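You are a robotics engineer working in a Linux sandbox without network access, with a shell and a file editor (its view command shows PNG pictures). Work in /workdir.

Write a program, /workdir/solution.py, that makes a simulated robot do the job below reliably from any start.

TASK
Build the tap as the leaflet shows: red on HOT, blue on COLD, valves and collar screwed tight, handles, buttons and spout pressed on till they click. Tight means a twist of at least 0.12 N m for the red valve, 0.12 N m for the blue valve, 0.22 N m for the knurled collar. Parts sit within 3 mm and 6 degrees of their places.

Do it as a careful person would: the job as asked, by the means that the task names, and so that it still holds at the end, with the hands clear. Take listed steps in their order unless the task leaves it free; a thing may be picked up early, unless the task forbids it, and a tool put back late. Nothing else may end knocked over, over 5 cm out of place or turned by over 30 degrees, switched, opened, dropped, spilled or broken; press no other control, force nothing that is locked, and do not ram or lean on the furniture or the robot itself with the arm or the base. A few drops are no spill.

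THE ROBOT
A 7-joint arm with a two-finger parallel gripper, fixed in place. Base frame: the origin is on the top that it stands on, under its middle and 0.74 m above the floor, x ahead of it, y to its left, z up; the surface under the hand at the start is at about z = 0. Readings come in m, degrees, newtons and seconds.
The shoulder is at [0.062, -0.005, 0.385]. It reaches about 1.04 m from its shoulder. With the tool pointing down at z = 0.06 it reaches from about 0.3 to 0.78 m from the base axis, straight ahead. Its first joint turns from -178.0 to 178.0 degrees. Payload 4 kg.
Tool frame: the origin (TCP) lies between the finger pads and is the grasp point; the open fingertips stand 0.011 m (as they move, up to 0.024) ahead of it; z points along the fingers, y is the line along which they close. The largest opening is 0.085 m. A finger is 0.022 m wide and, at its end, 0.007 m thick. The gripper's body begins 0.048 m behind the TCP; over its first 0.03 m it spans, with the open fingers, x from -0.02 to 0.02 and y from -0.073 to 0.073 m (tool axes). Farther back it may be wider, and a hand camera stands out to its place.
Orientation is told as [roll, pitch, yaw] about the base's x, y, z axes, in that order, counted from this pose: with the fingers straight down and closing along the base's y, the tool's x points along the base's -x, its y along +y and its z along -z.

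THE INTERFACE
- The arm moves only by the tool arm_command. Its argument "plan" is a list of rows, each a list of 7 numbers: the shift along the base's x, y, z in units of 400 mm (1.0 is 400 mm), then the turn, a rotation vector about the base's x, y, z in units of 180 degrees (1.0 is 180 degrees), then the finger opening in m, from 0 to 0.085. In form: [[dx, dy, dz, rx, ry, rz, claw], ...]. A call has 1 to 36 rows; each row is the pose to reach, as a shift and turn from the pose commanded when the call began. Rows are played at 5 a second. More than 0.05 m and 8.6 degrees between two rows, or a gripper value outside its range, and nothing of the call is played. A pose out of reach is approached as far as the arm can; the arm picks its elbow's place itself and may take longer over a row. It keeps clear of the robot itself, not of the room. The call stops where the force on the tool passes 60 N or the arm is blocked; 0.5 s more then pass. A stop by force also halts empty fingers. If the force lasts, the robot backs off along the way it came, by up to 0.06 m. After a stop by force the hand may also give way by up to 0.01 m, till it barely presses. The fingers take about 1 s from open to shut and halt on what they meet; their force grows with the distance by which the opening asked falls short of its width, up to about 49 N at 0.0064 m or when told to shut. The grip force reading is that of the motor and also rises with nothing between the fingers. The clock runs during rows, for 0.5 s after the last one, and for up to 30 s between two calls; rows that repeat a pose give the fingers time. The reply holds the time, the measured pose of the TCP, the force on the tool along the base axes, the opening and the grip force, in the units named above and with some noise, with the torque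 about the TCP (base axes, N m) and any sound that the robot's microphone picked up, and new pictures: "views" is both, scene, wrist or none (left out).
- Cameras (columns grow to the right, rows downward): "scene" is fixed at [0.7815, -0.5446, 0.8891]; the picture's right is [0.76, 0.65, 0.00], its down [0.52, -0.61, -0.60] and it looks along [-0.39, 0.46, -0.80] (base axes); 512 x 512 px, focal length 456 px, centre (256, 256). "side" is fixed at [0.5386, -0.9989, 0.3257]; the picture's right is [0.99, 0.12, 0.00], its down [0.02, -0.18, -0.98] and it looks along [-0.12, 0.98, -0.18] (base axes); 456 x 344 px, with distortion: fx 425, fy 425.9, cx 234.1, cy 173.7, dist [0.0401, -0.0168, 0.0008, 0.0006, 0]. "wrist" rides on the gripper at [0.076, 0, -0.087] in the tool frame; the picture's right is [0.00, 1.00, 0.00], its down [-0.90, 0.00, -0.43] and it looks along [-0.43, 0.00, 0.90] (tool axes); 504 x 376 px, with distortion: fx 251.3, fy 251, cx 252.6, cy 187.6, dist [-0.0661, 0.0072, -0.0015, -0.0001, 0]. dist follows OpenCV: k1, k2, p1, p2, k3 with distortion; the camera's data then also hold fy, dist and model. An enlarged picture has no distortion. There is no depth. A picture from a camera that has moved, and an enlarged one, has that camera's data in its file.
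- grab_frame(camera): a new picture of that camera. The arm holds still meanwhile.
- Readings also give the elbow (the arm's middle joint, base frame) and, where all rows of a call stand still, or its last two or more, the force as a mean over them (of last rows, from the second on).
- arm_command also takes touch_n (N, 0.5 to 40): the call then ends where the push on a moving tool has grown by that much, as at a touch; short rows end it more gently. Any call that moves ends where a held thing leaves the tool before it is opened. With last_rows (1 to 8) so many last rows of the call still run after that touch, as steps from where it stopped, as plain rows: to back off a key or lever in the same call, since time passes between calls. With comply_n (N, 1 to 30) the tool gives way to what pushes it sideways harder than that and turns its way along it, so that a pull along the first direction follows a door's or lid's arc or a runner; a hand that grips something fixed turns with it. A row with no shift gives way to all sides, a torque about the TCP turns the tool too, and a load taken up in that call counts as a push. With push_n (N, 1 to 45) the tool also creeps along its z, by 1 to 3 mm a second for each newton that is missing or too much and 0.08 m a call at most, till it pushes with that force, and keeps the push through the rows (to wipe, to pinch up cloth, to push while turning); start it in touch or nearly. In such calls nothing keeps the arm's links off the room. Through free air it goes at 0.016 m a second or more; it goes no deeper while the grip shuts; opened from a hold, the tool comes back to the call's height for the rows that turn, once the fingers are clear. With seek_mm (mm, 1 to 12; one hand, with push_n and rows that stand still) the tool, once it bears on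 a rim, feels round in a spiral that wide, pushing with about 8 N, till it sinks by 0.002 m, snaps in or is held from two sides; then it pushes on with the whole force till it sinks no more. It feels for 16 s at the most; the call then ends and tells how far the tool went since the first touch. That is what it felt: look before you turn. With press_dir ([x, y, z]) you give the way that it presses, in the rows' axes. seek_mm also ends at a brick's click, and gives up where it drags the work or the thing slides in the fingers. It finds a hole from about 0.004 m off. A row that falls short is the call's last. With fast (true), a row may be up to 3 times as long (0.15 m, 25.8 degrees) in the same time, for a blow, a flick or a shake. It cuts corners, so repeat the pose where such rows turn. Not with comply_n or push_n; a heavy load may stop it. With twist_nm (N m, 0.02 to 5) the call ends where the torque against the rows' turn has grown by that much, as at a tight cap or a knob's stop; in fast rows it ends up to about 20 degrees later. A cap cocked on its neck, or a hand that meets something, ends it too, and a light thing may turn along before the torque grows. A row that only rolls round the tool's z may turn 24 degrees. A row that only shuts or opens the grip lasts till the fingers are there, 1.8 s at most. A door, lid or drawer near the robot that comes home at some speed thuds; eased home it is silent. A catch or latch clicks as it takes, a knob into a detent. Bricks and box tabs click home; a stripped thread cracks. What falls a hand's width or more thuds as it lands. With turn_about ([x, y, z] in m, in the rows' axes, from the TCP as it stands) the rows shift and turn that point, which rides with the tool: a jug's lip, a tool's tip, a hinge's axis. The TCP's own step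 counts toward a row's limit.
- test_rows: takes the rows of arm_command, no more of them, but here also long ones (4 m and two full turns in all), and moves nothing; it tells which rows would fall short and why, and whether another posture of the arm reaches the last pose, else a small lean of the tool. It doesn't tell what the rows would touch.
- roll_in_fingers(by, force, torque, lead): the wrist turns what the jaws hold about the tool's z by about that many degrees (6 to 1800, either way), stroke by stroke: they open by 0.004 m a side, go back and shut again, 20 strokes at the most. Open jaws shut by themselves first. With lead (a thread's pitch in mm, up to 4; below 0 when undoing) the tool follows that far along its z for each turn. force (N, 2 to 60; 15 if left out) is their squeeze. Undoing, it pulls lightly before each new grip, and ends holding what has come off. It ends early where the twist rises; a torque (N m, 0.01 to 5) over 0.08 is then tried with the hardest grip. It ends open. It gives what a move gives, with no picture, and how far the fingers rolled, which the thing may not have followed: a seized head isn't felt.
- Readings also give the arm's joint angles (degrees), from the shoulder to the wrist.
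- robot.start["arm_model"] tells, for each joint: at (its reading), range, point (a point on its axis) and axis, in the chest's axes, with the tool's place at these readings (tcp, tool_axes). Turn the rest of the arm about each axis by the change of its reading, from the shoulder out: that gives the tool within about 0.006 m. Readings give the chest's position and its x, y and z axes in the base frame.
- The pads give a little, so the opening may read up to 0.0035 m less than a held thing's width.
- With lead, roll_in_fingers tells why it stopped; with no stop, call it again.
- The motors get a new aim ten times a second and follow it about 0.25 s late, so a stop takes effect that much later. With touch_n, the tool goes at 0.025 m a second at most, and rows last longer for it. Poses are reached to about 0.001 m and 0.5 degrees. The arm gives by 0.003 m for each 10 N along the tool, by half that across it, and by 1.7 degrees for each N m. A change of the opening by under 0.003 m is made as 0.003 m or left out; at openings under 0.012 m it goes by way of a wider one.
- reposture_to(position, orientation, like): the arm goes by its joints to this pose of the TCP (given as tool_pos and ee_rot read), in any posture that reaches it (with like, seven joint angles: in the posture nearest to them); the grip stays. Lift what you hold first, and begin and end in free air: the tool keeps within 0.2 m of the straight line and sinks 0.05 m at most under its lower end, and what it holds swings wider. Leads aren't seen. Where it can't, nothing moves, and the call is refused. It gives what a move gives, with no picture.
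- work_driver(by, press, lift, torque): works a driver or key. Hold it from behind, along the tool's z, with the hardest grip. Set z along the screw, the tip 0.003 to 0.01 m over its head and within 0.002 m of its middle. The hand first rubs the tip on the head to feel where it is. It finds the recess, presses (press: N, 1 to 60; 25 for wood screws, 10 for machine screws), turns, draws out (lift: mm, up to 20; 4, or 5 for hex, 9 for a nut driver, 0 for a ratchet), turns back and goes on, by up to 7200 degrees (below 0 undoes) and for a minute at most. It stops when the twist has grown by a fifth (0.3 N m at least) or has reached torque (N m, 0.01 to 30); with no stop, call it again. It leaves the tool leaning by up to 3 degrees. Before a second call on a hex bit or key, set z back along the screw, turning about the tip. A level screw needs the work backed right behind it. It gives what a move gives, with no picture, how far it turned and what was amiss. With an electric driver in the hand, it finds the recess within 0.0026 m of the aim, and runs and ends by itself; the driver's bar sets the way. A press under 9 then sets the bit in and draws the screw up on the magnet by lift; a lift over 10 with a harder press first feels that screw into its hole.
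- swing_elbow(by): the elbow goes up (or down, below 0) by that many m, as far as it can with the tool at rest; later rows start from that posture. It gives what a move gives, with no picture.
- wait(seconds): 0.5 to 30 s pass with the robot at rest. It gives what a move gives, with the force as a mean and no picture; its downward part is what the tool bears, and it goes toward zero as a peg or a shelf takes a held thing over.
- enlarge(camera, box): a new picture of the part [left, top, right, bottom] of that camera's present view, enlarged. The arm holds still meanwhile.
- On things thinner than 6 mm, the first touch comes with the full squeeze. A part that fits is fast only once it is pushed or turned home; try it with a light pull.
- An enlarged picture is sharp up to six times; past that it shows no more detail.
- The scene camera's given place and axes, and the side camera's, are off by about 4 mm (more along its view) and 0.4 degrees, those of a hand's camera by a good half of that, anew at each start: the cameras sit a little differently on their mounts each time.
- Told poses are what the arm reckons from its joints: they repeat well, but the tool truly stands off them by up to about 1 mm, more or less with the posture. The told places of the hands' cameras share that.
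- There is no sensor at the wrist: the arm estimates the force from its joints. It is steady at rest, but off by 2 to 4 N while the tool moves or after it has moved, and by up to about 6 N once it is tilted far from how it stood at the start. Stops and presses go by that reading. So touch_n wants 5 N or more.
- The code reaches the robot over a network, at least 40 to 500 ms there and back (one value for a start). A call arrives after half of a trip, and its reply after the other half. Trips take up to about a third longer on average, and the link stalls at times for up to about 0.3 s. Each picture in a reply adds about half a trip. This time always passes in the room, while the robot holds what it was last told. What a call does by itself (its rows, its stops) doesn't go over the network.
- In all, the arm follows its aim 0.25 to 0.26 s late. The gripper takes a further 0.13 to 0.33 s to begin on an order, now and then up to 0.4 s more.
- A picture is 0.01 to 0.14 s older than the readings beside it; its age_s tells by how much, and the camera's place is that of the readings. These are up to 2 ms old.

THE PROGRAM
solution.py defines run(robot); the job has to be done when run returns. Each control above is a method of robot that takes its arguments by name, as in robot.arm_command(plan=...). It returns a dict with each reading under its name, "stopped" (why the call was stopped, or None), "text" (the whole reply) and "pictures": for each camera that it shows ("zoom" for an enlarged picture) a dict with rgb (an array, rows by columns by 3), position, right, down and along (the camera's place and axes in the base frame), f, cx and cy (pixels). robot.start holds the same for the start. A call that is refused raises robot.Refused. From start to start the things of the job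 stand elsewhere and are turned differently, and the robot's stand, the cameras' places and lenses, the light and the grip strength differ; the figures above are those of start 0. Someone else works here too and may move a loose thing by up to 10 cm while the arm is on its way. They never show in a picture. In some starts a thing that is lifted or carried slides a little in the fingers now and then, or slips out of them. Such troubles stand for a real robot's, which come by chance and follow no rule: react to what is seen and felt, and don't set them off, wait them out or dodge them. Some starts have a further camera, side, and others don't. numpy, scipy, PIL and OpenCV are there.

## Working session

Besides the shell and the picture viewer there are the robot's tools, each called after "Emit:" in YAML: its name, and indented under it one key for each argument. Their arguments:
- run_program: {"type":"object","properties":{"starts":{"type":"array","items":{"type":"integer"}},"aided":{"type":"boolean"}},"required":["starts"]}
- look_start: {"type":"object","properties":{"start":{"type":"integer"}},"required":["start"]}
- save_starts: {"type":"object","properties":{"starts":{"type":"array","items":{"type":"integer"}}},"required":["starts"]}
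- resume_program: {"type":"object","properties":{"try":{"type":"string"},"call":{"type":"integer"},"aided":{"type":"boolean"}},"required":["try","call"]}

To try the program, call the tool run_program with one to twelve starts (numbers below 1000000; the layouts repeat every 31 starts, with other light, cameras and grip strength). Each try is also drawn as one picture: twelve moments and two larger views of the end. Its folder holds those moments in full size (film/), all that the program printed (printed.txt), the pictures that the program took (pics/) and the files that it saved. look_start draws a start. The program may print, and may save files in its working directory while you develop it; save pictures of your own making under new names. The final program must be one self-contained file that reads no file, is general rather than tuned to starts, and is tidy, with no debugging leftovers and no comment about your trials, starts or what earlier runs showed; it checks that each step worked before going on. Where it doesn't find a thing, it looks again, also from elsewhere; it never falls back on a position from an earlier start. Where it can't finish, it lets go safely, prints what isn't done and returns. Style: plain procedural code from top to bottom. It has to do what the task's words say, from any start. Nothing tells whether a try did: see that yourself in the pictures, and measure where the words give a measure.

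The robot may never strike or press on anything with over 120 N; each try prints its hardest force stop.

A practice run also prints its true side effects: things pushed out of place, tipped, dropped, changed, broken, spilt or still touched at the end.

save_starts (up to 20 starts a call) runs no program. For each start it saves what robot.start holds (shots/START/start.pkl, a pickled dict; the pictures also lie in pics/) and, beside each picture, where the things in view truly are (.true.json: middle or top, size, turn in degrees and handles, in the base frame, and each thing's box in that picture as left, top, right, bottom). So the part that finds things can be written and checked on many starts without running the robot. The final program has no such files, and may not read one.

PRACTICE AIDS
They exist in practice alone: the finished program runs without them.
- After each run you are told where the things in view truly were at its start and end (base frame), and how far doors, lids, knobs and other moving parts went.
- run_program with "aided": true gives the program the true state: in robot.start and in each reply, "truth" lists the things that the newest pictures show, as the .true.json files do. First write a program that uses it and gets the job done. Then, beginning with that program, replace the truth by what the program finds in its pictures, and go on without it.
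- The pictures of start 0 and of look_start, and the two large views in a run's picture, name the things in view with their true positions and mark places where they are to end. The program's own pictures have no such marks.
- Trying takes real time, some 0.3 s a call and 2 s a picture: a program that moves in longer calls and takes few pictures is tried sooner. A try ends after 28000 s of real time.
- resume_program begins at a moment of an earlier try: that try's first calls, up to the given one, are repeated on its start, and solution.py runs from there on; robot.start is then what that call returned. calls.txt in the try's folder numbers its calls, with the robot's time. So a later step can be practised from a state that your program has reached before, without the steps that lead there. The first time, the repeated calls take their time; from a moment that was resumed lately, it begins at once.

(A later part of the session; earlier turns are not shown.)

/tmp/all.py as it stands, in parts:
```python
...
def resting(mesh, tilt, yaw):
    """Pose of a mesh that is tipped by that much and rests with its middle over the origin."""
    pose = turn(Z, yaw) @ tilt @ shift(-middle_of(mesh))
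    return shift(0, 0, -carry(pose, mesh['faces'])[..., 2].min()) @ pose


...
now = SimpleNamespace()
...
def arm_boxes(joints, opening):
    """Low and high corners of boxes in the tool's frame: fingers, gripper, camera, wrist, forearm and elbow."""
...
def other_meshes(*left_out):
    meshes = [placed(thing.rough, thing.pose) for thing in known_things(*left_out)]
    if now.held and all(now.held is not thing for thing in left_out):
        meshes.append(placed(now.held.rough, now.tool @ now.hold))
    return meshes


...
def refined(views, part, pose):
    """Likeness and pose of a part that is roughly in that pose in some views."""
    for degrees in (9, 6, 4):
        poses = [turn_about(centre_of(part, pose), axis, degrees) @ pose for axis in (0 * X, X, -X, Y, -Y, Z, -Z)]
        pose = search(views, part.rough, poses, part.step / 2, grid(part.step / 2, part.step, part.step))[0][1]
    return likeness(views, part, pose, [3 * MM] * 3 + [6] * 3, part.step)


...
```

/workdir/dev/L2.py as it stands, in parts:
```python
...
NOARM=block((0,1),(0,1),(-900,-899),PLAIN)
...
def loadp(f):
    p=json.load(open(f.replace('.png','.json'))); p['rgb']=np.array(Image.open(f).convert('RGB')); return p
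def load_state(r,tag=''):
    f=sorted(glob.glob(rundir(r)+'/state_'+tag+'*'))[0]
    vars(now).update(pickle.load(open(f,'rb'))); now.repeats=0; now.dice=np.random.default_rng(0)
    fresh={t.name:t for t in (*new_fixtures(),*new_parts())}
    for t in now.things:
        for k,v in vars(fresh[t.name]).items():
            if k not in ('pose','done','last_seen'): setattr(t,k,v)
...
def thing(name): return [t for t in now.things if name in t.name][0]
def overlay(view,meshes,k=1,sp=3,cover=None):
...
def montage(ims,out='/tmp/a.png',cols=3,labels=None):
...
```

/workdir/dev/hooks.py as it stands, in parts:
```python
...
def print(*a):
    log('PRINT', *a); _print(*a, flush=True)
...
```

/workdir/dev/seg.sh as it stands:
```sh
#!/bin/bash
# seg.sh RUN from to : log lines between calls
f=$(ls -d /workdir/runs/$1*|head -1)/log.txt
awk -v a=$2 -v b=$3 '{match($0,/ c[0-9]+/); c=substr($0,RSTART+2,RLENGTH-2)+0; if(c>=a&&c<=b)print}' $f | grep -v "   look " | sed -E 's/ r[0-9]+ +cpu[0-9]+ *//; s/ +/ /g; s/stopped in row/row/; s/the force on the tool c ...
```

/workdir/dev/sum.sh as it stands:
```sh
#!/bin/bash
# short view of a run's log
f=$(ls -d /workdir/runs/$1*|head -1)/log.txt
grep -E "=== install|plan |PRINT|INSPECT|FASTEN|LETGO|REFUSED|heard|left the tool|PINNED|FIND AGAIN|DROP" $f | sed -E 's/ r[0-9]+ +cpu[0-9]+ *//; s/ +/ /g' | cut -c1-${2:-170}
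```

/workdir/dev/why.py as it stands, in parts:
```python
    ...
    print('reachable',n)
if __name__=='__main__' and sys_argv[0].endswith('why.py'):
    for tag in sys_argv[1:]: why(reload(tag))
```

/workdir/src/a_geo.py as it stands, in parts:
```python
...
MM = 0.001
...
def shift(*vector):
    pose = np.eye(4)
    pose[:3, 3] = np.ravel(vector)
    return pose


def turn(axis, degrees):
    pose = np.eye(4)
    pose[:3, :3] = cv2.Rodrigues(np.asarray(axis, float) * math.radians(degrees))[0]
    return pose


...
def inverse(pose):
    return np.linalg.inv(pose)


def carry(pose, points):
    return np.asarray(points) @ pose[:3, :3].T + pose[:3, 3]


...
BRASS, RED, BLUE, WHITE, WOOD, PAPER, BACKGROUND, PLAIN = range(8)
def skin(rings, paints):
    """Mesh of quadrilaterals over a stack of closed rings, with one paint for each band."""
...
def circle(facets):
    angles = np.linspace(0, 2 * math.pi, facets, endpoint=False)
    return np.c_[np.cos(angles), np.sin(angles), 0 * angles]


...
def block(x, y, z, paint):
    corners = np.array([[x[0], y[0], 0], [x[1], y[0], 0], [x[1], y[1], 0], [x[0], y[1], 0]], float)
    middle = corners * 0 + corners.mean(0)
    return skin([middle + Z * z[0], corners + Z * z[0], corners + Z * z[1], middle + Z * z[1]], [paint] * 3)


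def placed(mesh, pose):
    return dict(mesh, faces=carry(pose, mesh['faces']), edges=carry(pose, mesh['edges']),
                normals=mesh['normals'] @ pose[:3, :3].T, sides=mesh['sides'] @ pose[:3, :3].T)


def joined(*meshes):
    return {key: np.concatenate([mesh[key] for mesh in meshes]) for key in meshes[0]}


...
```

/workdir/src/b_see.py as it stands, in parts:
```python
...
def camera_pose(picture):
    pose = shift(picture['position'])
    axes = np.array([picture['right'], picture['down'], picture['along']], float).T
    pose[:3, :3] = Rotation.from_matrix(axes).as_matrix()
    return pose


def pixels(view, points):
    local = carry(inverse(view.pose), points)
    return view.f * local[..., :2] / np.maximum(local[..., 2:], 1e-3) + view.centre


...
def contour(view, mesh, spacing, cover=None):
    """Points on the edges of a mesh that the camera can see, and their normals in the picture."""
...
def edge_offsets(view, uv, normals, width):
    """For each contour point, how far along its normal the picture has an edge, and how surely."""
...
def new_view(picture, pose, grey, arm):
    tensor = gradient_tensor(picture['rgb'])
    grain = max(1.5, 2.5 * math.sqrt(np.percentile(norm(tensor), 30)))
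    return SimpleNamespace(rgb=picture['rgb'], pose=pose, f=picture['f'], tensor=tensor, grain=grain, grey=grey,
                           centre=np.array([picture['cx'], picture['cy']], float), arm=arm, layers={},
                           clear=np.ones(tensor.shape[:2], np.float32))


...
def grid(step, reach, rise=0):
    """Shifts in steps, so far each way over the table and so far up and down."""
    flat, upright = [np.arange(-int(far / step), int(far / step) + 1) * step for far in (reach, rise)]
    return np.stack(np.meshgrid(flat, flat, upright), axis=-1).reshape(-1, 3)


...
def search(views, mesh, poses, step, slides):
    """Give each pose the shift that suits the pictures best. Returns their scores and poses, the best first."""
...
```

Emit:
resume_program:
  try: "033_start13"
  call: 400
  aided: true

```text
start 13: the program ran to its end; ended at 1513 s after 249 calls; force stops 0; side effects: none; picture: runs/035_start13/film.png
truly, at the start (base frame, m): valve shroud middle [0.627, -0.128, 0.01], turned -35.0 degrees; valve shroud middle [0.582, -0.422, 0.01], turned -42.0 degrees; white spout liner middle [0.581, 0.074, 0.016], turned 176.0 degrees; red valve middle [0.61, -0.213, 0.012], turned 145.0 degrees; red cross handle middle [0.358, 0.002, 0.011], turned -78.0 degrees; red index button middle [0.662, -0.298, 0.008], turned -170.0 degrees; blue valve middle [0.761, -0.249, 0.012], turned -170.0 degrees; blue cross handle middle [0.258, -0.271, 0.011], turned 44.0 degrees; blue index button middle [0.277, -0.116, 0.008], turned 83.0 degrees; knurled collar middle [0.444, -0.147, 0.012], turned -15.0 degrees; swan neck spout middle [0.738, -0.464, 0.081], turned 135.0 degrees
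truly, at the end (base frame, m): valve shroud middle [0.622, -0.354, 0.08], turned -70.0 degrees; valve shroud middle [0.495, -0.227, 0.08], turned -20.0 degrees; red cross handle middle [0.622, -0.354, 0.104], turned -45.0 degrees; red index button middle [0.622, -0.354, 0.118], turned -47.0 degrees; blue cross handle middle [0.495, -0.226, 0.104], turned 45.0 degrees; blue index button middle [0.495, -0.226, 0.118], turned 134.0 degrees; knurled collar middle [0.559, -0.29, 0.083], turned -52.0 degrees; swan neck spout middle [0.595, -0.255, 0.131], turned 134.0 degrees; leaflet middle [0.404, -0.527, 0.133], turned 147.0 degrees
spout: it does not sit right
spout: it is not home
spout: it is not home
spout: it does not sit right
spout: it does not sit right
spout: it is not home
```

```bash
cd /workdir; dev/seg.sh 035_start13 400 470 200
```

```text
[ 0 c400] === install spout
[ 0 c400] plan spout tool (-243.0 57.4 96.0 | yaw 60.8 tilt 30.0) camup -0.50 width 0.021 open 0.037000000000000005 J [ -48. 78. 0. 21. -28. 68. -108.] 
[1073 c401] . arm_c 1 (-0.4 0.5 147.7 | yaw 67.5 tilt 0.0) w37.2 F [ 2.2 -1.1 2.3] J [ -12 55 35 77 -33 58 -104] 
[1073 c401] route 2 0.02
[1075 c402] . arm_c 2 (-1.2 0.3 188.7 | yaw 67.5 tilt 0.0) w37.2 F [ 1.4 -1.1 -0.7] J [ -12 52 36 75 -31 63 -106] 
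[1075 c402] route 2 0.02
[1078 c403] . repos 0 (-207.1 116.5 272.9 | yaw 60.7 tilt 30.0) w37.2 F [ 1.6 -2.6 0.7] J [ -53 64 1 31 -29 74 -106] 
[1080 c404] . arm_c 4 (-243.1 57.6 151.2 | yaw 60.8 tilt 30.0) w37.2 F [ 3.8 -0.7 -0.9] J [ -48 78 1 21 -30 68 -108] 
[1080 c404] TRUE swan neck spout [-249.9 -1.7 81.2] yaw 0 tilt 3
[1080 c406] fit #2 c405 edges 0.76 moved [-0.7 0.1 2.7] [ 0.1 -0.3 0.4]
[1080 c406] like wrist spout 0.76 (-250.3 49.2 5.5 | yaw 0.6 tilt 1.8)
[1083 c407] . arm_c 1 (-244.6 56.6 128.4 | yaw 61.1 tilt 30.4) w37.2 F [ 4.4 -1.2 1.3] J [ -48 81 1 20 -30 68 -107] 
[1085 c408] . arm_c 7 (-245.0 56.2 98.4 | yaw 61.1 tilt 30.4) w37.2 F [ 1.5 -3.1 1.1] J [ -48 83 1 19 -30 66 -106] {'touch_n': 12} 
[1087 c409] . arm_c 1 (-245.3 56.8 98.1 | yaw 61.2 tilt 30.2) w21.3 F [ 2. -3.9 1.1] J [ -48 83 1 20 -30 65 -106] 
[1090 c410] . arm_c 3 (-244.3 56.3 153.4 | yaw 61.1 tilt 30.2) w21.3 F [ 1.1 -0.7 -2.3] J [ -48 79 1 19 -30 70 -108] 
[1090 c410] route 2 0.02
[1096 c411] . arm_c 3 (-223.0 90.2 222.2 | yaw 61.1 tilt 30.2) w21.3 F [ 2.4 -1.4 -2.6] J [ -51 70 1 28 -30 72 -106] 
[1096 c411] route 2 0.02
[1102 c412] . repos 0 (-138.7 33.9 252.8 | yaw 61.6 tilt 33.2) w21.3 F [ 1.3 -0.3 -0.4] J [-48 52 2 62 -38 57 -96] 
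[1104 c413] . repos 0 (6.1 9.1 258.1 | yaw 59.9 tilt 31.7) w21.3 F [ 1.6 -2.5 -0.3] J [-46 34 0 98 -45 40 -87] 
[1106 c414] . arm_c 2 (5.6 10.2 217.5 | yaw 59.9 tilt 31.7) w21.3 F [ 1.9 -2.5 1. ] J [-47 38 -3 100 -48 35 -81] 
[1106 c414] TRUE swan neck spout [ 0.3 -47.9 202.1] yaw -1 tilt 1
[1106 c415] hold before [38.8 0. 84.6] [-0.527 -0.001 -0.85 ]
[1106 c417] fit #5 c416 edges 0.75 moved [-1.7 0.1 -1.9] [0.2 0.7 0.1]
[1106 c417] hold [41.7 1. 84.6] [-0.537 -0.008 -0.844]
[1106 c417] fit #6 c415 edges 0.51 moved [-0.2 -0.2 0. ] [0. 0. 0.]
[1110 c418] . arm_c 1 (5.1 9.4 192.8 | yaw 60.1 tilt 32.4) w21.3 F [ 2.7 -1.1 0.8] J [-49 41 -6 101 -52 31 -76] 
[1115 c419] . arm_c 24 (4.2 8.7 146.6 | yaw 60.2 tilt 32.5) w21.3 F [ 3.8 -0.8 2.4] J [-52 47 -10 102 -56 26 -68] {'touch_n': 10} 
[1119 c420] . arm_c 12 (4.5 9.2 145.5 | yaw 60.5 tilt 33.1) w20.7 F [-4.6 3.3 30. ] J [-53 48 -11 102 -57 25 -67] {'push_n': 30, 'press_dir': [0, 0, -1]} >> heard: snap
[1119 c420] LETGO spout (-0.8 -0.8 51.8 | yaw 0.3 tilt 0.7)
[1120 c421] . arm_c 1 (4.5 9.2 145.5 | yaw 60.5 tilt 33.1) w20.7 F [-0.5 1. 15.7] J [-53 48 -11 102 -57 25 -67] 
[1121 c422] . arm_c 1 (4.5 9.2 145.5 | yaw 60.5 tilt 33.1) w20.7 F [1.7 0. 8.6] J [-53 48 -11 102 -57 25 -67] 
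[1122 c423] . arm_c 1 (4.5 9.2 145.5 | yaw 60.4 tilt 33.0) w20.7 F [ 3.1 -0.6 5.1] J [-53 47 -11 102 -57 25 -67] 
[1126 c424] . arm_c 1 (5.2 9.2 144.2 | yaw 60.1 tilt 32.4) w37.2 F [ 3.4 -0.9 1. ] J [-52 47 -10 102 -57 25 -67] 
[1127 c425] . arm_c 4 (24.3 42.7 201.0 | yaw 60.0 tilt 32.5) w37.2 F [ 4.1 -1.8 1. ] J [-54 39 -6 105 -52 32 -71] 
[1129 c426] . arm_c 1 (24.1 42.3 200.5 | yaw 60.1 tilt 32.5) w50.1 F [ 4. -1.6 1.4] J [-54 39 -6 105 -52 32 -71] 
[1129 c426] route 2 0.02
[1131 c427] . arm_c 2 (24.3 41.7 241.2 | yaw 60.6 tilt 32.5) w50.1 F [ 2.2 -0.8 1.7] J [-52 34 -2 103 -48 38 -77] 
[1131 c427] route 2 0.02
[1135 c428] . repos 0 (-0.0 -1.4 254.7 | yaw 60.0 tilt 0.2) w50.1 F [ 0.9 -1.3 -0.8] J [ -31 44 -2 70 1 67 -136] 
[1136 c429] . arm_c 1 (-0.4 0.1 254.3 | yaw 60.0 tilt 0.1) w50.1 F [ 1.7 -1. -0.4] J [ -31 44 -2 70 1 66 -135] 
[1136 c429] TRUE swan neck spout [ -0.4 -48.6 131.1] yaw -1 tilt 0
[1136 c431] fit #7 c430 edges 0.67 moved [ 0.1 0.1 -0. ] [0. 0. 0.]
[1136 c431] fit #9 c430 edges 0.74 moved [0.8 0.2 1.4] [ 1.2 -0.7 -0.9]
[1136 c431] like wrist spout 0.74 (0.1 -3.1 52.0 | yaw -0.7 tilt 1.8)
[1136 c431] fit #11 c430 edges 0.74 moved [ 0.8 0.2 -1.5] [ 1.2 -0.7 -1. ]
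[1136 c431] like wrist spout 0.74 (0.1 -3.1 52.1 | yaw -0.8 tilt 1.9)
[1136 c431] fit #13 c430 edges 0.73 moved [0.8 0.2 4.3] [ 1.2 -0.7 -0.9]
[1136 c431] like wrist spout 0.73 (0.1 -3.2 51.8 | yaw -0.7 tilt 1.9)
[1136 c431] INSPECT spout (0.1 -3.0 52.1 | yaw -0.8 tilt 1.9)
[1136 c431] route 2 0.02
[1142 c432] . repos 0 (0.6 -1.0 256.0 | yaw 119.9 tilt 0.2) w50.1 F [1.8 0.2 0.2] J [-30 43 1 70 0 67 -74] 
[1144 c433] . arm_c 1 (-0.1 -0.0 255.8 | yaw 119.8 tilt 0.2) w50.1 F [1.8 0.4 0.7] J [-30 44 1 70 -1 67 -74] 
[1144 c435] fit #14 c434 edges 0.65 moved [-0.1 0.1 -0. ] [0. 0. 0.]
[1144 c435] fit #16 c434 edges 0.75 moved [ 0. 0.2 -0.9] [ 0.1 -0.9 -0.1]
[1144 c435] like wrist spout 0.75 (-0.4 -4.2 50.6 | yaw -0.8 tilt 2.6)
[1144 c435] fit #18 c434 edges 0.75 moved [ 0.1 0.3 -3.6] [ 0.1 -0.7 -0.2]
[1144 c435] like wrist spout 0.75 (-0.2 -4.0 51.0 | yaw -0.9 tilt 2.5)
[1144 c435] fit #20 c434 edges 0.75 moved [-0.1 0.2 1.9] [ 0.1 -1. 0. ]
[1144 c435] like wrist spout 0.75 (-0.5 -4.2 50.3 | yaw -0.8 tilt 2.7)
[1144 c435] INSPECT spout (-0.5 -4.2 50.6 | yaw -0.8 tilt 2.6)
[1144 c435] route 2 0.02
[1150 c436] . repos 0 (0.3 -1.0 255.0 | yaw 179.6 tilt 0.2) w50.1 F [ 1. -0.9 0. ] J [-30 43 0 70 0 66 -15] 
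[1151 c437] . arm_c 1 (-0.3 -0.2 255.2 | yaw 179.6 tilt 0.2) w50.1 F [ 1. -0.6 0.5] J [-30 44 0 70 0 66 -15] 
[1151 c439] fit #21 c438 edges 0.64 moved [-0.1 0.1 -0. ] [0. 0. 0.]
[1151 c439] fit #23 c438 edges 0.71 moved [-0. 0.1 -0.1] [-0.1 -0.5 -0.1]
[1151 c439] like wrist spout 0.71 (-0.9 -4.7 50.3 | yaw -0.9 tilt 3.0)
[1151 c439] fit #25 c438 edges 0.71 moved [ 0. 0.1 -2.8] [-0.1 -0.2 -0.1]
[1151 c439] like wrist spout 0.71 (-0.7 -4.4 50.8 | yaw -0.9 tilt 2.7)
[1151 c439] fit #27 c438 edges 0.72 moved [-0.1 0.1 2.5] [-0. -0.8 -0.1]
[1151 c439] like wrist spout 0.72 (-1.2 -5.0 49.6 | yaw -0.9 tilt 3.3)
[1151 c439] INSPECT spout (-1.3 -5.0 49.6 | yaw -0.9 tilt 3.3)
[1151 c439] PRINT spout: it does not sit right
[1151 c439] plan spout tool (0.6 -2.3 163.2 | yaw 89.1 tilt 0.9) camup 0.00 width 0.021 open 0.037000000000000005 J [ -30. 45. 0. 74. 0. 60. -106.] 
[1155 c440] . arm_c 1 (-0.2 -0.3 255.1 | yaw 179.6 tilt 0.2) w37.2 F [ 1. -0.7 0.4] J [-30 44 0 70 0 66 -15] 
[1155 c440] route 2 0.02
[1161 c441] . repos 0 (1.2 -3.5 258.2 | yaw 89.1 tilt 0.8) w37.2 F [ 1.9 -1.7 2.5] J [ -29 43 1 71 0 65 -106] 
[1163 c442] . arm_c 2 (0.2 -2.3 218.9 | yaw 89.1 tilt 0.8) w37.2 F [ 1.1 -0.2 0.5] J [ -29 45 1 74 -1 60 -105] 
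[1163 c444] fit #29 c443 edges 0.78 moved [-0.4 -0.8 1. ] [ 0.3 0.6 -0. ]
[1163 c444] like wrist spout 0.78 (-0.8 -5.1 50.8 | yaw -0.9 tilt 2.9)
[1165 c445] . arm_c 1 (-0.5 -3.8 194.9 | yaw 89.1 tilt 0.5) w37.2 F [-0.9 -0.1 -0.5] J [ -29 47 1 75 -1 58 -105] 
[1167 c446] . arm_c 1 (-0.2 -3.4 194.5 | yaw 89.1 tilt 0.5) w37.2 F [-0.5 0. -0.6] J [ -29 47 1 75 -1 58 -105] 
[1169 c447] . arm_c 7 (0.8 -2.8 164.3 | yaw 89.1 tilt 0.5) w37.2 F [ 1.1 -1. 1.7] J [ -29 50 2 76 -1 54 -105] {'touch_n': 12} 
[1171 c448] . arm_c 1 (-0.0 -2.6 164.5 | yaw 89.1 tilt 0.5) w20.7 F [ 1.2 -1.7 1.4] J [ -29 50 2 76 -1 54 -105] 
[1172 c449] . arm_c 3 (0.5 -2.9 219.4 | yaw 89.1 tilt 0.5) w20.7 F [ 2.6 -0.8 -0.7] J [ -29 46 1 73 0 61 -106] >> heard: pop
[1174 c450] . arm_c 1 (0.5 -3.5 238.4 | yaw 89.9 tilt 3.1) w20.7 F [ 2.1 -1.8 -1. ] J [ -27 45 2 70 2 66 -107] 
[1174 c450] TRUE swan neck spout [ 0.3 -47.9 203.1] yaw 0 tilt 3
[1174 c451] hold before [ -2.9 -0. 113.7] [ 0.054 -0.001 -0.999]
[1174 c453] fit #32 c452 edges 0.73 moved [-1.8 -0.3 -1. ] [-1.7 1.8 1.3]
[1174 c453] hold [ 1.8 -0. 112.7] [ 0.012 -0.002 -1. ]
[1174 c453] fit #33 c451 edges 0.60 moved [-0.1 -0. 0. ] [0. 0. 0.]
[1177 c454] . arm_c 1 (0.4 -3.5 211.2 | yaw 88.6 tilt 0.7) w20.7 F [ 2.9 -1.2 0.9] J [ -29 46 2 73 0 61 -106] 
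[1183 c455] . arm_c 24 (-0.0 -3.3 165.6 | yaw 88.6 tilt 0.7) w20.7 F [ 1.5 -1.2 1.6] J [ -29 50 2 75 -1 55 -106] {'touch_n': 10} 
[1186 c456] . arm_c 12 (-0.5 -3.5 164.4 | yaw 88.6 tilt 0.7) w20.7 F [-6.2 4. 29.4] J [ -28 50 2 75 -1 55 -106] {'push_n': 30, 'press_dir': [0, 0, -1]} >> heard: snap
[1186 c456] LETGO spout (-0.5 -0.3 51.7 | yaw -0.1 tilt 0.1)
[1187 c457] . arm_c 1 (-0.5 -3.5 164.4 | yaw 88.6 tilt 0.7) w20.7 F [-1.6 1.3 16.4] J [ -28 50 2 75 -1 55 -106] 
[1189 c458] . arm_c 1 (0.1 -2.8 164.2 | yaw 88.6 tilt 0.5) w20.7 F [ 0.2 0.2 10. ] J [ -28 50 2 76 -1 55 -106] 
[1190 c459] . arm_c 1 (0.1 -2.8 164.2 | yaw 88.6 tilt 0.5) w20.7 F [0.5 0.6 7. ] J [ -28 50 2 76 -1 55 -106] 
[1192 c460] . arm_c 1 (0.2 -2.9 164.1 | yaw 88.6 tilt 0.5) w37.2 F [ 2.8 -0.4 0. ] J [ -28 50 2 76 -1 55 -106] 
[1194 c461] . arm_c 4 (0.8 -3.8 230.8 | yaw 88.6 tilt 0.5) w37.2 F [ 0.7 0.4 -0.8] J [ -28 45 3 72 -2 63 -105] 
[1196 c462] . arm_c 1 (0.7 -3.8 230.5 | yaw 88.6 tilt 0.5) w50.1 F [ 0.6 0.5 -0.7] J [ -28 45 3 72 -2 63 -105] 
[1197 c463] . arm_c 1 (-0.3 0.6 253.7 | yaw 88.6 tilt 0.2) w50.1 F [0. 0.8 0.9] J [ -29 43 3 70 -2 66 -104] 
[1197 c463] TRUE swan neck spout [ -1.1 -49.3 131.1] yaw -1 tilt 0
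[1197 c465] fit #34 c464 edges 0.70 moved [-0. 0.3 -0. ] [0. 0. 0.]
[1197 c465] fit #36 c464 edges 0.76 moved [ 0.5 -0.2 1.3] [ 0.9 -0.6 -0.9]
[1197 c465] like wrist spout 0.76 (0.5 -1.7 51.8 | yaw -1.0 tilt 1.3)
[1197 c465] fit #38 c464 edges 0.75 moved [ 0.6 -0.2 -1.5] [ 0.9 -0.6 -1. ]
[1197 c465] like wrist spout 0.75 (0.5 -1.8 52.0 | yaw -1.1 tilt 1.3)
[1197 c465] fit #40 c464 edges 0.75 moved [ 0.4 -0.2 4.1] [ 0.9 -0.7 -0.8]
[1197 c465] like wrist spout 0.75 (0.4 -1.7 51.6 | yaw -0.9 tilt 1.3)
[1197 c465] INSPECT spout (0.2 -1.4 51.8 | yaw -1.0 tilt 1.3)
[1197 c465] FASTEN spout True (0.2 -1.4 51.8 | yaw -1.0 tilt 1.3)
[1200 c466] . arm_c 1 (-0.2 0.2 255.1 | yaw 88.6 tilt 0.1) w50.1 F [0.8 0.9 0.7] J [ -29 43 3 70 -2 66 -104] 
[1200 c468] fit #41 c467 edges 0.71 moved [-0.1 -0. -0. ] [0. 0. 0.]
[1200 c468] fit #43 c467 edges 0.77 moved [0.7 0.4 0.5] [ 0.3 -0.5 -0.2]
[1200 c468] like wrist spout 0.77 (-0.0 -3.0 51.9 | yaw -1.2 tilt 1.8)
[1200 c468] fit #45 c467 edges 0.77 moved [ 0.8 0.4 -2.3] [ 0.3 -0.5 -0.3]
[1200 c468] like wrist spout 0.77 (0.0 -3.1 52.0 | yaw -1.3 tilt 1.8)
[1200 c468] fit #47 c467 edges 0.77 moved [0.5 0.3 3.3] [ 0.2 -0.4 -0.1]
[1200 c468] like wrist spout 0.77 (0.0 -2.6 51.8 | yaw -1.1 tilt 1.7)
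[1200 c468] INSPECT spout (0.0 -3.1 52.0 | yaw -1.3 tilt 1.8)
[1200 c468] route 2 0.02
[1207 c469] . repos 0 (0.5 -1.2 256.6 | yaw 148.4 tilt 0.2) w50.1 F [ 2.4 -0.5 2. ] J [-30 44 0 70 0 67 -46] 
[1208 c470] . arm_c 1 (-0.0 -0.2 256.1 | yaw 148.4 tilt 0.2) w50.1 F [ 2.2 -0.2 2. ] J [-30 44 0 70 0 67 -46] 
```

```bash
cd /workdir; dev/sum.sh 035_start13 150
```

```text
[ 0 c400] === install spout
[ 0 c400] plan spout tool (-243.0 57.4 96.0 | yaw 60.8 tilt 30.0) camup -0.50 width 0.021 open 0.037000000000000005 J [ -48. 78. 0. 21. -28. 68. -108.
[1119 c420] . arm_c 12 (4.5 9.2 145.5 | yaw 60.5 tilt 33.1) w20.7 F [-4.6 3.3 30. ] J [-53 48 -11 102 -57 25 -67] {'push_n': 30, 'press_dir': [0, 0, -
[1119 c420] LETGO spout (-0.8 -0.8 51.8 | yaw 0.3 tilt 0.7)
[1136 c431] INSPECT spout (0.1 -3.0 52.1 | yaw -0.8 tilt 1.9)
[1144 c435] INSPECT spout (-0.5 -4.2 50.6 | yaw -0.8 tilt 2.6)
[1151 c439] INSPECT spout (-1.3 -5.0 49.6 | yaw -0.9 tilt 3.3)
[1151 c439] PRINT spout: it does not sit right
[1151 c439] plan spout tool (0.6 -2.3 163.2 | yaw 89.1 tilt 0.9) camup 0.00 width 0.021 open 0.037000000000000005 J [ -30. 45. 0. 74. 0. 60. -106.] 
[1172 c449] . arm_c 3 (0.5 -2.9 219.4 | yaw 89.1 tilt 0.5) w20.7 F [ 2.6 -0.8 -0.7] J [ -29 46 1 73 0 61 -106] >> heard: pop
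[1186 c456] . arm_c 12 (-0.5 -3.5 164.4 | yaw 88.6 tilt 0.7) w20.7 F [-6.2 4. 29.4] J [ -28 50 2 75 -1 55 -106] {'push_n': 30, 'press_dir': [0, 0, -1]
[1186 c456] LETGO spout (-0.5 -0.3 51.7 | yaw -0.1 tilt 0.1)
[1197 c465] INSPECT spout (0.2 -1.4 51.8 | yaw -1.0 tilt 1.3)
[1197 c465] FASTEN spout True (0.2 -1.4 51.8 | yaw -1.0 tilt 1.3)
[1200 c468] INSPECT spout (0.0 -3.1 52.0 | yaw -1.3 tilt 1.8)
[1208 c472] INSPECT spout (-1.2 -4.7 49.7 | yaw -1.4 tilt 3.0)
[1215 c476] INSPECT spout (-1.2 -5.4 49.0 | yaw -1.3 tilt 3.5)
[1215 c476] PRINT spout: it is not home
[1215 c476] plan spout tool (1.0 -2.4 162.6 | yaw 88.7 tilt 1.1) camup 0.00 width 0.021 open 0.037000000000000005 J [ -30. 45. 0. 74. 0. 59. -107.] 
[1237 c485] . arm_c 3 (0.4 -2.6 218.8 | yaw 88.3 tilt 0.5) w20.7 F [ 0.5 0. -1. ] J [ -29 46 1 73 0 61 -106] >> heard: pop
[1252 c493] . arm_c 12 (-0.6 -3.8 164.6 | yaw 88.4 tilt 0.8) w20.7 F [-6.1 3.3 28.1] J [ -28 50 2 75 -1 55 -106] {'push_n': 30, 'press_dir': [0, 0, -1
[1252 c493] LETGO spout (-1.0 -0.4 52.2 | yaw -0.1 tilt 0.2)
[1262 c502] INSPECT spout (0.3 -2.5 52.0 | yaw -1.1 tilt 1.5)
[1262 c502] FASTEN spout True (0.3 -2.5 52.0 | yaw -1.1 tilt 1.5)
[1265 c505] INSPECT spout (-0.3 -4.0 51.4 | yaw -1.3 tilt 2.4)
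[1273 c509] INSPECT spout (-0.7 -4.5 50.5 | yaw -1.3 tilt 2.7)
[1280 c513] INSPECT spout (-0.4 -4.7 50.6 | yaw -1.3 tilt 2.6)
[1280 c513] PRINT spout: it is not home
[1280 c513] plan spout tool (0.6 -2.9 164.2 | yaw -91.3 tilt 0.5) camup -0.00 width 0.021 open 0.037000000000000005 J [-30. 45. 0. 73. 0. 61. 74.] 
[1300 c523] . arm_c 3 (0.9 -2.6 219.0 | yaw -91.3 tilt 0.3) w20.7 F [ 2. -0.9 -1.5] J [-30 46 -1 73 1 61 73] >> heard: pop
[1319 c535] . arm_c 12 (-0.1 -3.1 164.2 | yaw -90.5 tilt 0.7) w20.7 F [-2.5 3.5 28.6] J [-30 50 -1 75 2 55 73] {'push_n': 30, 'press_dir': [0, 0, -1]}
[1319 c535] LETGO spout (-1.2 -0.3 53.1 | yaw -0.1 tilt 0.2)
[1329 c544] INSPECT spout (-0.6 -3.5 51.6 | yaw -0.4 tilt 2.1)
[1336 c548] INSPECT spout (-0.1 -3.7 51.8 | yaw -0.6 tilt 2.1)
[1339 c551] INSPECT spout (-0.0 -3.8 51.8 | yaw -0.6 tilt 2.3)
[1339 c551] PRINT spout: it does not sit right
[1339 c551] plan spout tool (-0.1 -2.7 165.4 | yaw -90.6 tilt 0.0) camup 0.00 width 0.021 open 0.037000000000000005 J [-30. 46. 0. 72. -0. 62. 74.] 
[1358 c560] . arm_c 3 (0.2 -2.0 218.9 | yaw -90.7 tilt 0.0) w20.7 F [ 1. -1.7 -0.5] J [-30 46 0 73 0 61 75] >> heard: pop
[1373 c568] . arm_c 12 (0.0 -2.6 164.9 | yaw -90.5 tilt 0.8) w20.7 F [-4.6 3.7 28.4] J [-30 50 0 75 1 55 74] {'push_n': 30, 'press_dir': [0, 0, -1]} >
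[1373 c568] LETGO spout (-0.9 -0.5 53.4 | yaw 0.1 tilt 0.3)
[1384 c577] INSPECT spout (0.1 -3.1 51.3 | yaw -0.4 tilt 2.0)
[1387 c580] INSPECT spout (0.0 -3.8 51.0 | yaw -0.4 tilt 2.3)
[1395 c584] INSPECT spout (0.1 -3.7 51.8 | yaw -0.5 tilt 2.1)
[1395 c584] PRINT spout: it does not sit right
[1395 c584] plan spout tool (-0.1 0.0 167.5 | yaw 89.5 tilt 15.0) camup -0.26 width 0.021 open 0.037000000000000005 J [-38. 44. 0. 77. -18. 58. -88.] 
[1421 c593] . arm_c 3 (0.0 0.4 222.6 | yaw 89.5 tilt 15.4) w20.7 F [ 1. -2.1 -1.3] J [-38 44 1 78 -19 57 -86] >> heard: pop
[1436 c600] . arm_c 12 (0.1 0.1 166.9 | yaw 88.6 tilt 15.4) w20.7 F [-8.8 3.9 29.3] J [-38 48 2 81 -21 51 -84] {'push_n': 30, 'press_dir': [0, 0, -1]}
[1436 c600] LETGO spout (-0.1 0.7 51.2 | yaw 0.1 tilt 0.1)
[1448 c610] INSPECT spout (-0.1 -1.4 51.6 | yaw -0.7 tilt 1.3)
[1448 c610] FASTEN spout True (-0.1 -1.4 51.6 | yaw -0.7 tilt 1.3)
[1452 c613] INSPECT spout (0.4 -3.0 51.8 | yaw -1.2 tilt 1.8)
[1458 c617] INSPECT spout (-0.5 -4.4 50.4 | yaw -1.3 tilt 2.7)
[1461 c620] INSPECT spout (-0.7 -5.1 50.4 | yaw -1.4 tilt 2.9)
[1461 c620] PRINT spout: it is not home
[1461 c620] plan spout tool (0.3 -2.9 164.0 | yaw 88.6 tilt 0.5) camup -0.00 width 0.021 open 0.037000000000000005 J [ -30. 45. 0. 73. 0. 61. -107.] 
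[1481 c629] . arm_c 3 (0.7 -2.8 219.6 | yaw 88.6 tilt 0.4) w20.7 F [ 1.6 0.6 -0.6] J [ -29 46 1 73 -1 61 -106] >> heard: pop
[1495 c636] . arm_c 12 (-1.0 -4.2 165.0 | yaw 88.4 tilt 0.7) w20.7 F [-5.8 3.5 28.6] J [ -29 50 1 75 0 55 -107] {'push_n': 30, 'press_dir': [0, 0, -1]
[1495 c636] LETGO spout (-1.0 -0.3 51.0 | yaw -0.2 tilt 0.1)
[1505 c645] INSPECT spout (0.4 -0.8 51.9 | yaw -0.8 tilt 1.1)
[1505 c645] FASTEN spout True (0.4 -0.8 51.9 | yaw -0.8 tilt 1.1)
[1509 c648] INSPECT spout (0.1 -1.8 52.0 | yaw -1.2 tilt 1.4)
```

```bash
cd /workdir; cat > /tmp/v.py <<'E'
exec(open('dev/L2.py').read())
load_state('035_start13','10')
print(open('runs/035_start13/calls.txt').read()[:600])
fs=sorted(glob.glob('runs/035_start13/pics/*_zoom.png'),key=lambda f:int(os.path.basename(f).split('_')[0]))
print(len(fs),fs[:12])
ims=[np.array(Image.open('runs/035_start13/fit_%03d.jpg'%n)) for n in (8,9,22,23,4,5)]
montage(ims)
E
python /tmp/v.py
```

```text
1 0.7 s enlarge
2 3.2 s enlarge
3 4.2 s enlarge
4 5.0 s enlarge
5 6.2 s enlarge
6 20.8 s reposture_to
7 22.0 s arm_command
8 22.5 s enlarge
9 23.3 s enlarge
10 24.0 s enlarge
11 24.8 s enlarge
12 32.1 s reposture_to
13 33.4 s arm_command
14 33.9 s enlarge
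15 34.6 s enlarge
16 35.3 s enlarge
17 42.8 s reposture_to
18 43.9 s arm_command
19 44.4 s enlarge
20 45.1 s enlarge
21 45.8 s enlarge
22 51.1 s reposture_to
23 52.3 s arm_command
24 52.7 s enlarge
25 53.4 s enlarge
26 54.1 s enlarge
27 55.8 s enlarge
28 56.5 s enlarge
29 57.6 s enlarge
30 58.5 s enlarge
31 60.3 s enlarge
32 61.6 s enlarge
33
85 ['runs/035_start13/pics/448_zoom.png', 'runs/035_start13/pics/453_zoom.png', 'runs/035_start13/pics/454_zoom.png', 'runs/035_start13/pics/463_zoom.png', 'runs/035_start13/pics/464_zoom.png', 'runs/035_start13/pics/465_zoom.png', 'runs/035_start13/pics/479_zoom.png', 'runs/035_start13/pics/480_zoom.png', 'runs/035_start13/pics/483_zoom.png', 'runs/035_start13/pics/484_zoom.png', 'runs/035_start13/pics/487_zoom.png', 'runs/035_start13/pics/488_zoom.png']
```

View /tmp/a.png

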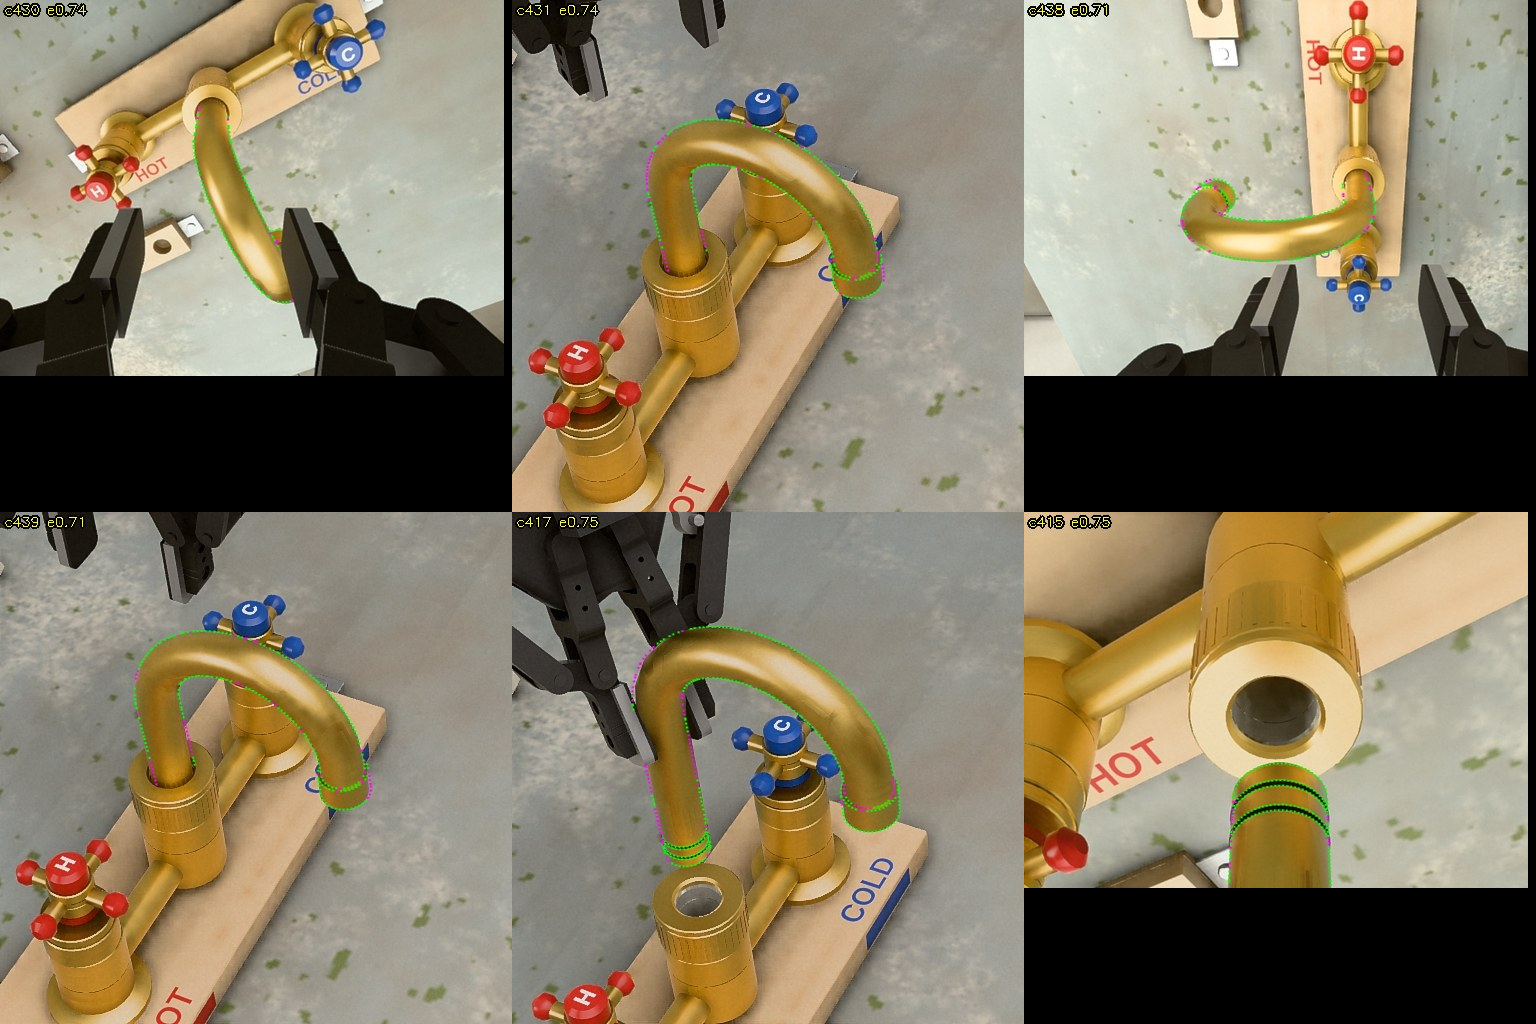

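```bash
cd /workdir; cat > /tmp/sh.py <<'E'
exec(open('dev/L2.py').read())
from scipy.optimize import minimize
load_state('035_start13','10')
calls=[int(l.split()[0]) for l in open('runs/035_start13/calls.txt') if 'enlarge' in l]; calls=[c for c in calls if c>400]
fs=sorted(glob.glob('runs/035_start13/pics/*_zoom.png'),key=lambda f:int(os.path.basename(f).split('_')[0]))
fs=fs[len(fs)-len(calls):]; print(len(calls),len(fs))
def VV(n):
    p=loadp(fs[calls.index(n)]); cam='scene' if p['rgb'].shape[0]==512 else 'wrist'
    c=now.cameras[cam]; v=new_view(p,camera_pose(p)@c.fix,c.grey,NOARM); v.camera=cam
    if cam=='wrist':
        tool=camera_pose(p)@inverse(c.mount); v.arm=placed(joined(*[block(*b.T,PLAIN) for b in arm_boxes(now.joints,0.05)[:9]/MM]),tool)
    return v
def mesh_of(r,leg,R,ang,tail,rn,ln,facets=32):
    L=R*math.radians(ang)
    def line(s):
        bent=np.clip(s-leg,0,L)
        return shift(0,-R*MM,min(s,leg)*MM)@turn(X,math.degrees(bent/R))@shift(0,R*MM,max(s-leg-bent,0)*MM)
    e=leg+L+tail
    prof=[(0,2),(r,2),(r,40),(r,60)]+[(r,s) for s in np.linspace(leg,leg+L,facets)]+[(r,e),(rn,e),(rn,e+ln),(0,e+ln)]
    return skin([carry(line(s),circle(facets)*q*MM)/MM for q,s in prof],[BRASS]*(len(prof)-1))
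views=[VV(n) for n in (430,434,438,431,435)]
oth=joined(*other_meshes(thing('spout')))
def pose_of(yaw): return now.tap.pose@shift(0,0,0.0525)@turn(Z,yaw)
if __name__=='__main__':
    p=np.array([10.4,92.5,50,180,8,12,13,-1.]); 
    def score(p,w,vs):
        m=placed(mesh_of(*p[:7]),pose_of(p[7])); t=[]
        for v in vs:
            pts,n=contour(v,m,3,joined(v.arm,oth)); o,ww=edge_offsets(v,pixels(v,pts),n,w); t.append(ww.mean())
        return t
    for name,vs in (('wrist',views[:3]),('all',views)):
        q=p.copy()
        for w in (2.5,1.2):
            sc=np.array([.3,1,1,3,2,.3,1,.5])
            r=minimize(lambda x:-np.mean(score(q+x*sc,w,vs)),np.zeros(8),method='Powell',options=dict(maxfev=250,xtol=0.1,ftol=1e-3),bounds=[(-4,4)]*8)
            q=q+r.x*sc; print(name,w,q.round(2),np.round(score(q,1,views),2),flush=True)
    print(np.round(score(p,1,views),2))
    montage([overlay(v,[placed(mesh_of(*q[:7]),pose_of(q[7]))],1,3,joined(v.arm,oth)) for v in views]+[overlay(views[3],[placed(mesh_of(*p[:7]),pose_of(p[7]))],1,3,oth)])
E
time OMP_NUM_THREADS=1 python /tmp/sh.py
```

```text
84 84
wrist 2.5 [ 10.32  94.87  49.76 181.07   3.84  12.28  11.92  -0.78] [0.91 0.85 0.8  0.44 0.44]
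wrist 1.2 [ 10.32  94.96  49.82 181.7    3.68  12.    13.21  -0.71] [0.92 0.87 0.82 0.4  0.41]
all 2.5 [ 10.4   94.04  49.96 177.67   9.24  11.39  13.11  -0.78] [0.91 0.8  0.74 0.63 0.65]
all 1.2 [ 10.36  94.13  49.94 177.71   9.36  11.41  13.31  -0.77] [0.89 0.82 0.77 0.63 0.64]
[0.74 0.44 0.27 0.41 0.44]
real	0m28.745s
user	0m28.397s
sys	0m0.166s
```

View /tmp/a.png

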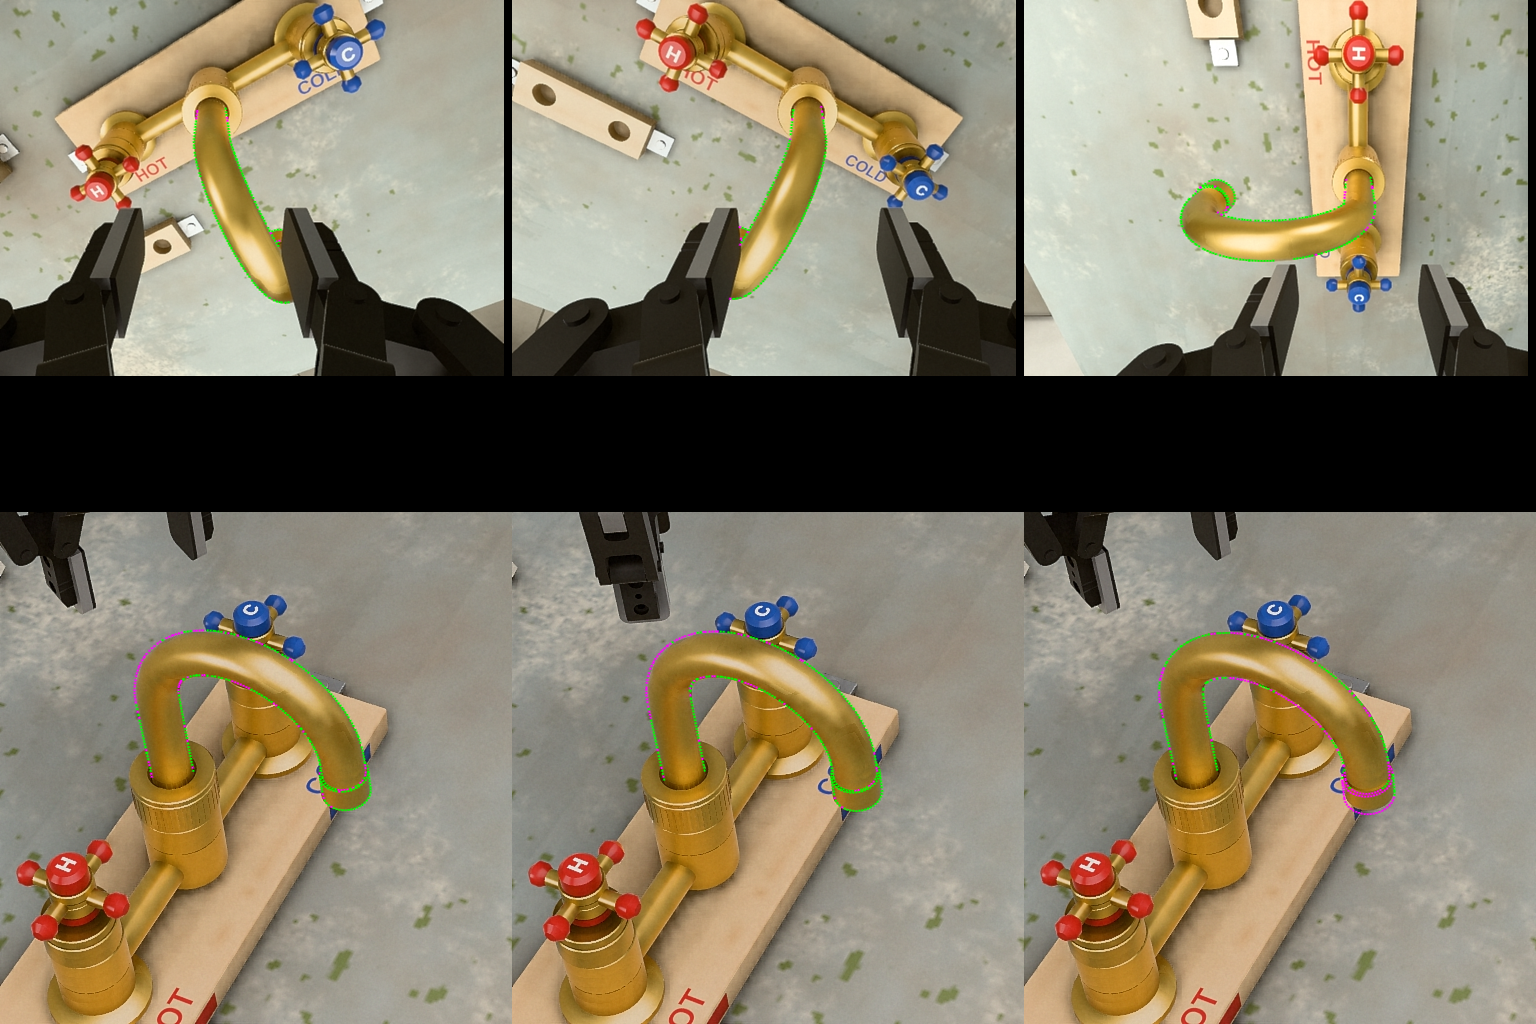

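```bash
cd /workdir; grep -n "PINNED spout" runs/033_start13/log.txt | cut -c1-200; cat > /tmp/sh2.py <<'E'
__name__='x'
exec(open('/tmp/sh.py').read())
def gn(viewsets,poses,p,free,iters=12):
    # joint Gauss-Newton on shape and poses, through matched mesh vertices
    for it in range(iters):
        w=max(3*0.7**it,1.0); rows=[]; res=[]; ws=[]; sc=[]
        m0=mesh_of(*p); ms=[]
        for k in free:
            q=p.copy(); q[k]+=0.1; ms.append(mesh_of(*q))
        E0=m0['edges'].mean(1); tree=KDTree(E0)
        for s,(vs,pose) in enumerate(zip(viewsets,poses)):
            for v in vs:
                pts,n=contour(v,placed(m0,pose),3,v.arm); uv=pixels(v,pts); o,ww=edge_offsets(v,uv,n,w); sc.append(ww.mean())
                loc=carry(inverse(pose),pts); idx=tree.query(loc)[1]
                J=np.zeros((len(pts),len(free)+6*len(poses)))
                for j,m in enumerate(ms):
                    d=(m['edges'].mean(1)-E0)[idx]; J[:,j]=((pixels(v,carry(pose,loc+d))-uv)*n).sum(1)/0.1
                for j in range(6):
                    T=shift(np.eye(3)[j]*0.1*MM) if j<3 else turn(np.eye(3)[j-3],0.1)
                    J[:,len(free)+6*s+j]=((pixels(v,carry(pose@T,loc))-uv)*n).sum(1)/0.1
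                rows.append(J); res.append(o); ws.append(ww)
        J,o,ww=np.concatenate(rows),np.concatenate(res),np.concatenate(ws)
        x=np.linalg.solve((J.T*ww)@J+np.eye(J.shape[1])*1,(J.T*ww)@o)
        p[free]+=x[:len(free)]
        for s in range(len(poses)):
            d=x[len(free)+6*s:][:6]; poses[s]=poses[s]@shift(d[:3]*MM)@turn(d[3:],1)
    print(p.round(2),np.round(sc,2),[P(q) for q in poses])
    return p,poses
load_state('033_start13','10')
vs=[V('033_start13',c) for c in (455,458)]
T=now.tap.pose
sp=thing('spout')
best=None
for yaw in range(0,360,10):
  for way in (90,-90):
    pose=T@shift(0.1635,-0.2465,0)@resting(sp.mesh,turn(Y,way),yaw)
    s,q=search(vs,sp.rough,[pose],0.005,grid(0.005,0.02))[0]
    if best is None or s>best[0]: best=(s,q)
s,pose=refined(vs,sp,best[1]); print(s,P(pose))
p,poses=gn([vs],[pose],np.array([10.4,95,50,180,6,12,13.]),[0,1,2,3,4,5,6],16)
p2,poses2=gn([vs],[pose],np.array([10.4,95,50,180,6,12,13.]),[0,1,2,4,5,6],16)
montage([overlay(v,[placed(mesh_of(*p2),poses2[0])],2,3) for v in vs],cols=2)
E
time OMP_NUM_THREADS=1 python /tmp/sh2.py
```

```text
993:[1228 c458 r1062 cpu95 ]   PINNED spout (array([ 164.5, -246.9,    8. ]), '(93.0 -189.6 3.7 | yaw 118.3 tilt 87.2)') TRUE swan neck spout [ 163.5 -246.5   11. ] yaw -147 tilt 90
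1125:[1403 c522 r1247 cpu123]   PINNED spout (array([  7.8, -48.7, 130.8]), '(-5.1 9.5 61.0 | yaw 10.7 tilt 7.0)') TRUE swan neck spout [  9.5 -48.6 131.1] yaw 11 tilt 0
1226:[1490 c569 r1341 cpu145]   PINNED spout (array([ 165.2, -257.9,    2.2]), '(176.7 -166.9 5.4 | yaw -16.4 tilt 85.0)') TRUE swan neck spout [ 162.1 -257.8   11. ] yaw -208 tilt 90
1329:[1621 c617 r1485 cpu175]   PINNED spout (array([ 200.6, -222.4,   11.4]), '(252.1 -298.4 11.5 | yaw 35.7 tilt 91.0)') TRUE swan neck spout [ 201.8 -221.2   10.9] yaw 16 tilt 90
84 84
0.5855144751751462 (92.9 -185.4 -3.7 | yaw 107.1 tilt 80.2)
[ 10.22  98.49  49.22 175.87  10.08  11.59  13.34] [0.84 0.76] ['(91.3 -184.5 3.8 | yaw 156.0 tilt 87.7)']
[ 10.21  98.51  49.22 180.     6.79  12.78  12.94] [0.82 0.75] ['(91.3 -184.5 3.6 | yaw 152.7 tilt 87.5)']
real	0m3.992s
user	0m3.840s
sys	0m0.136s
```

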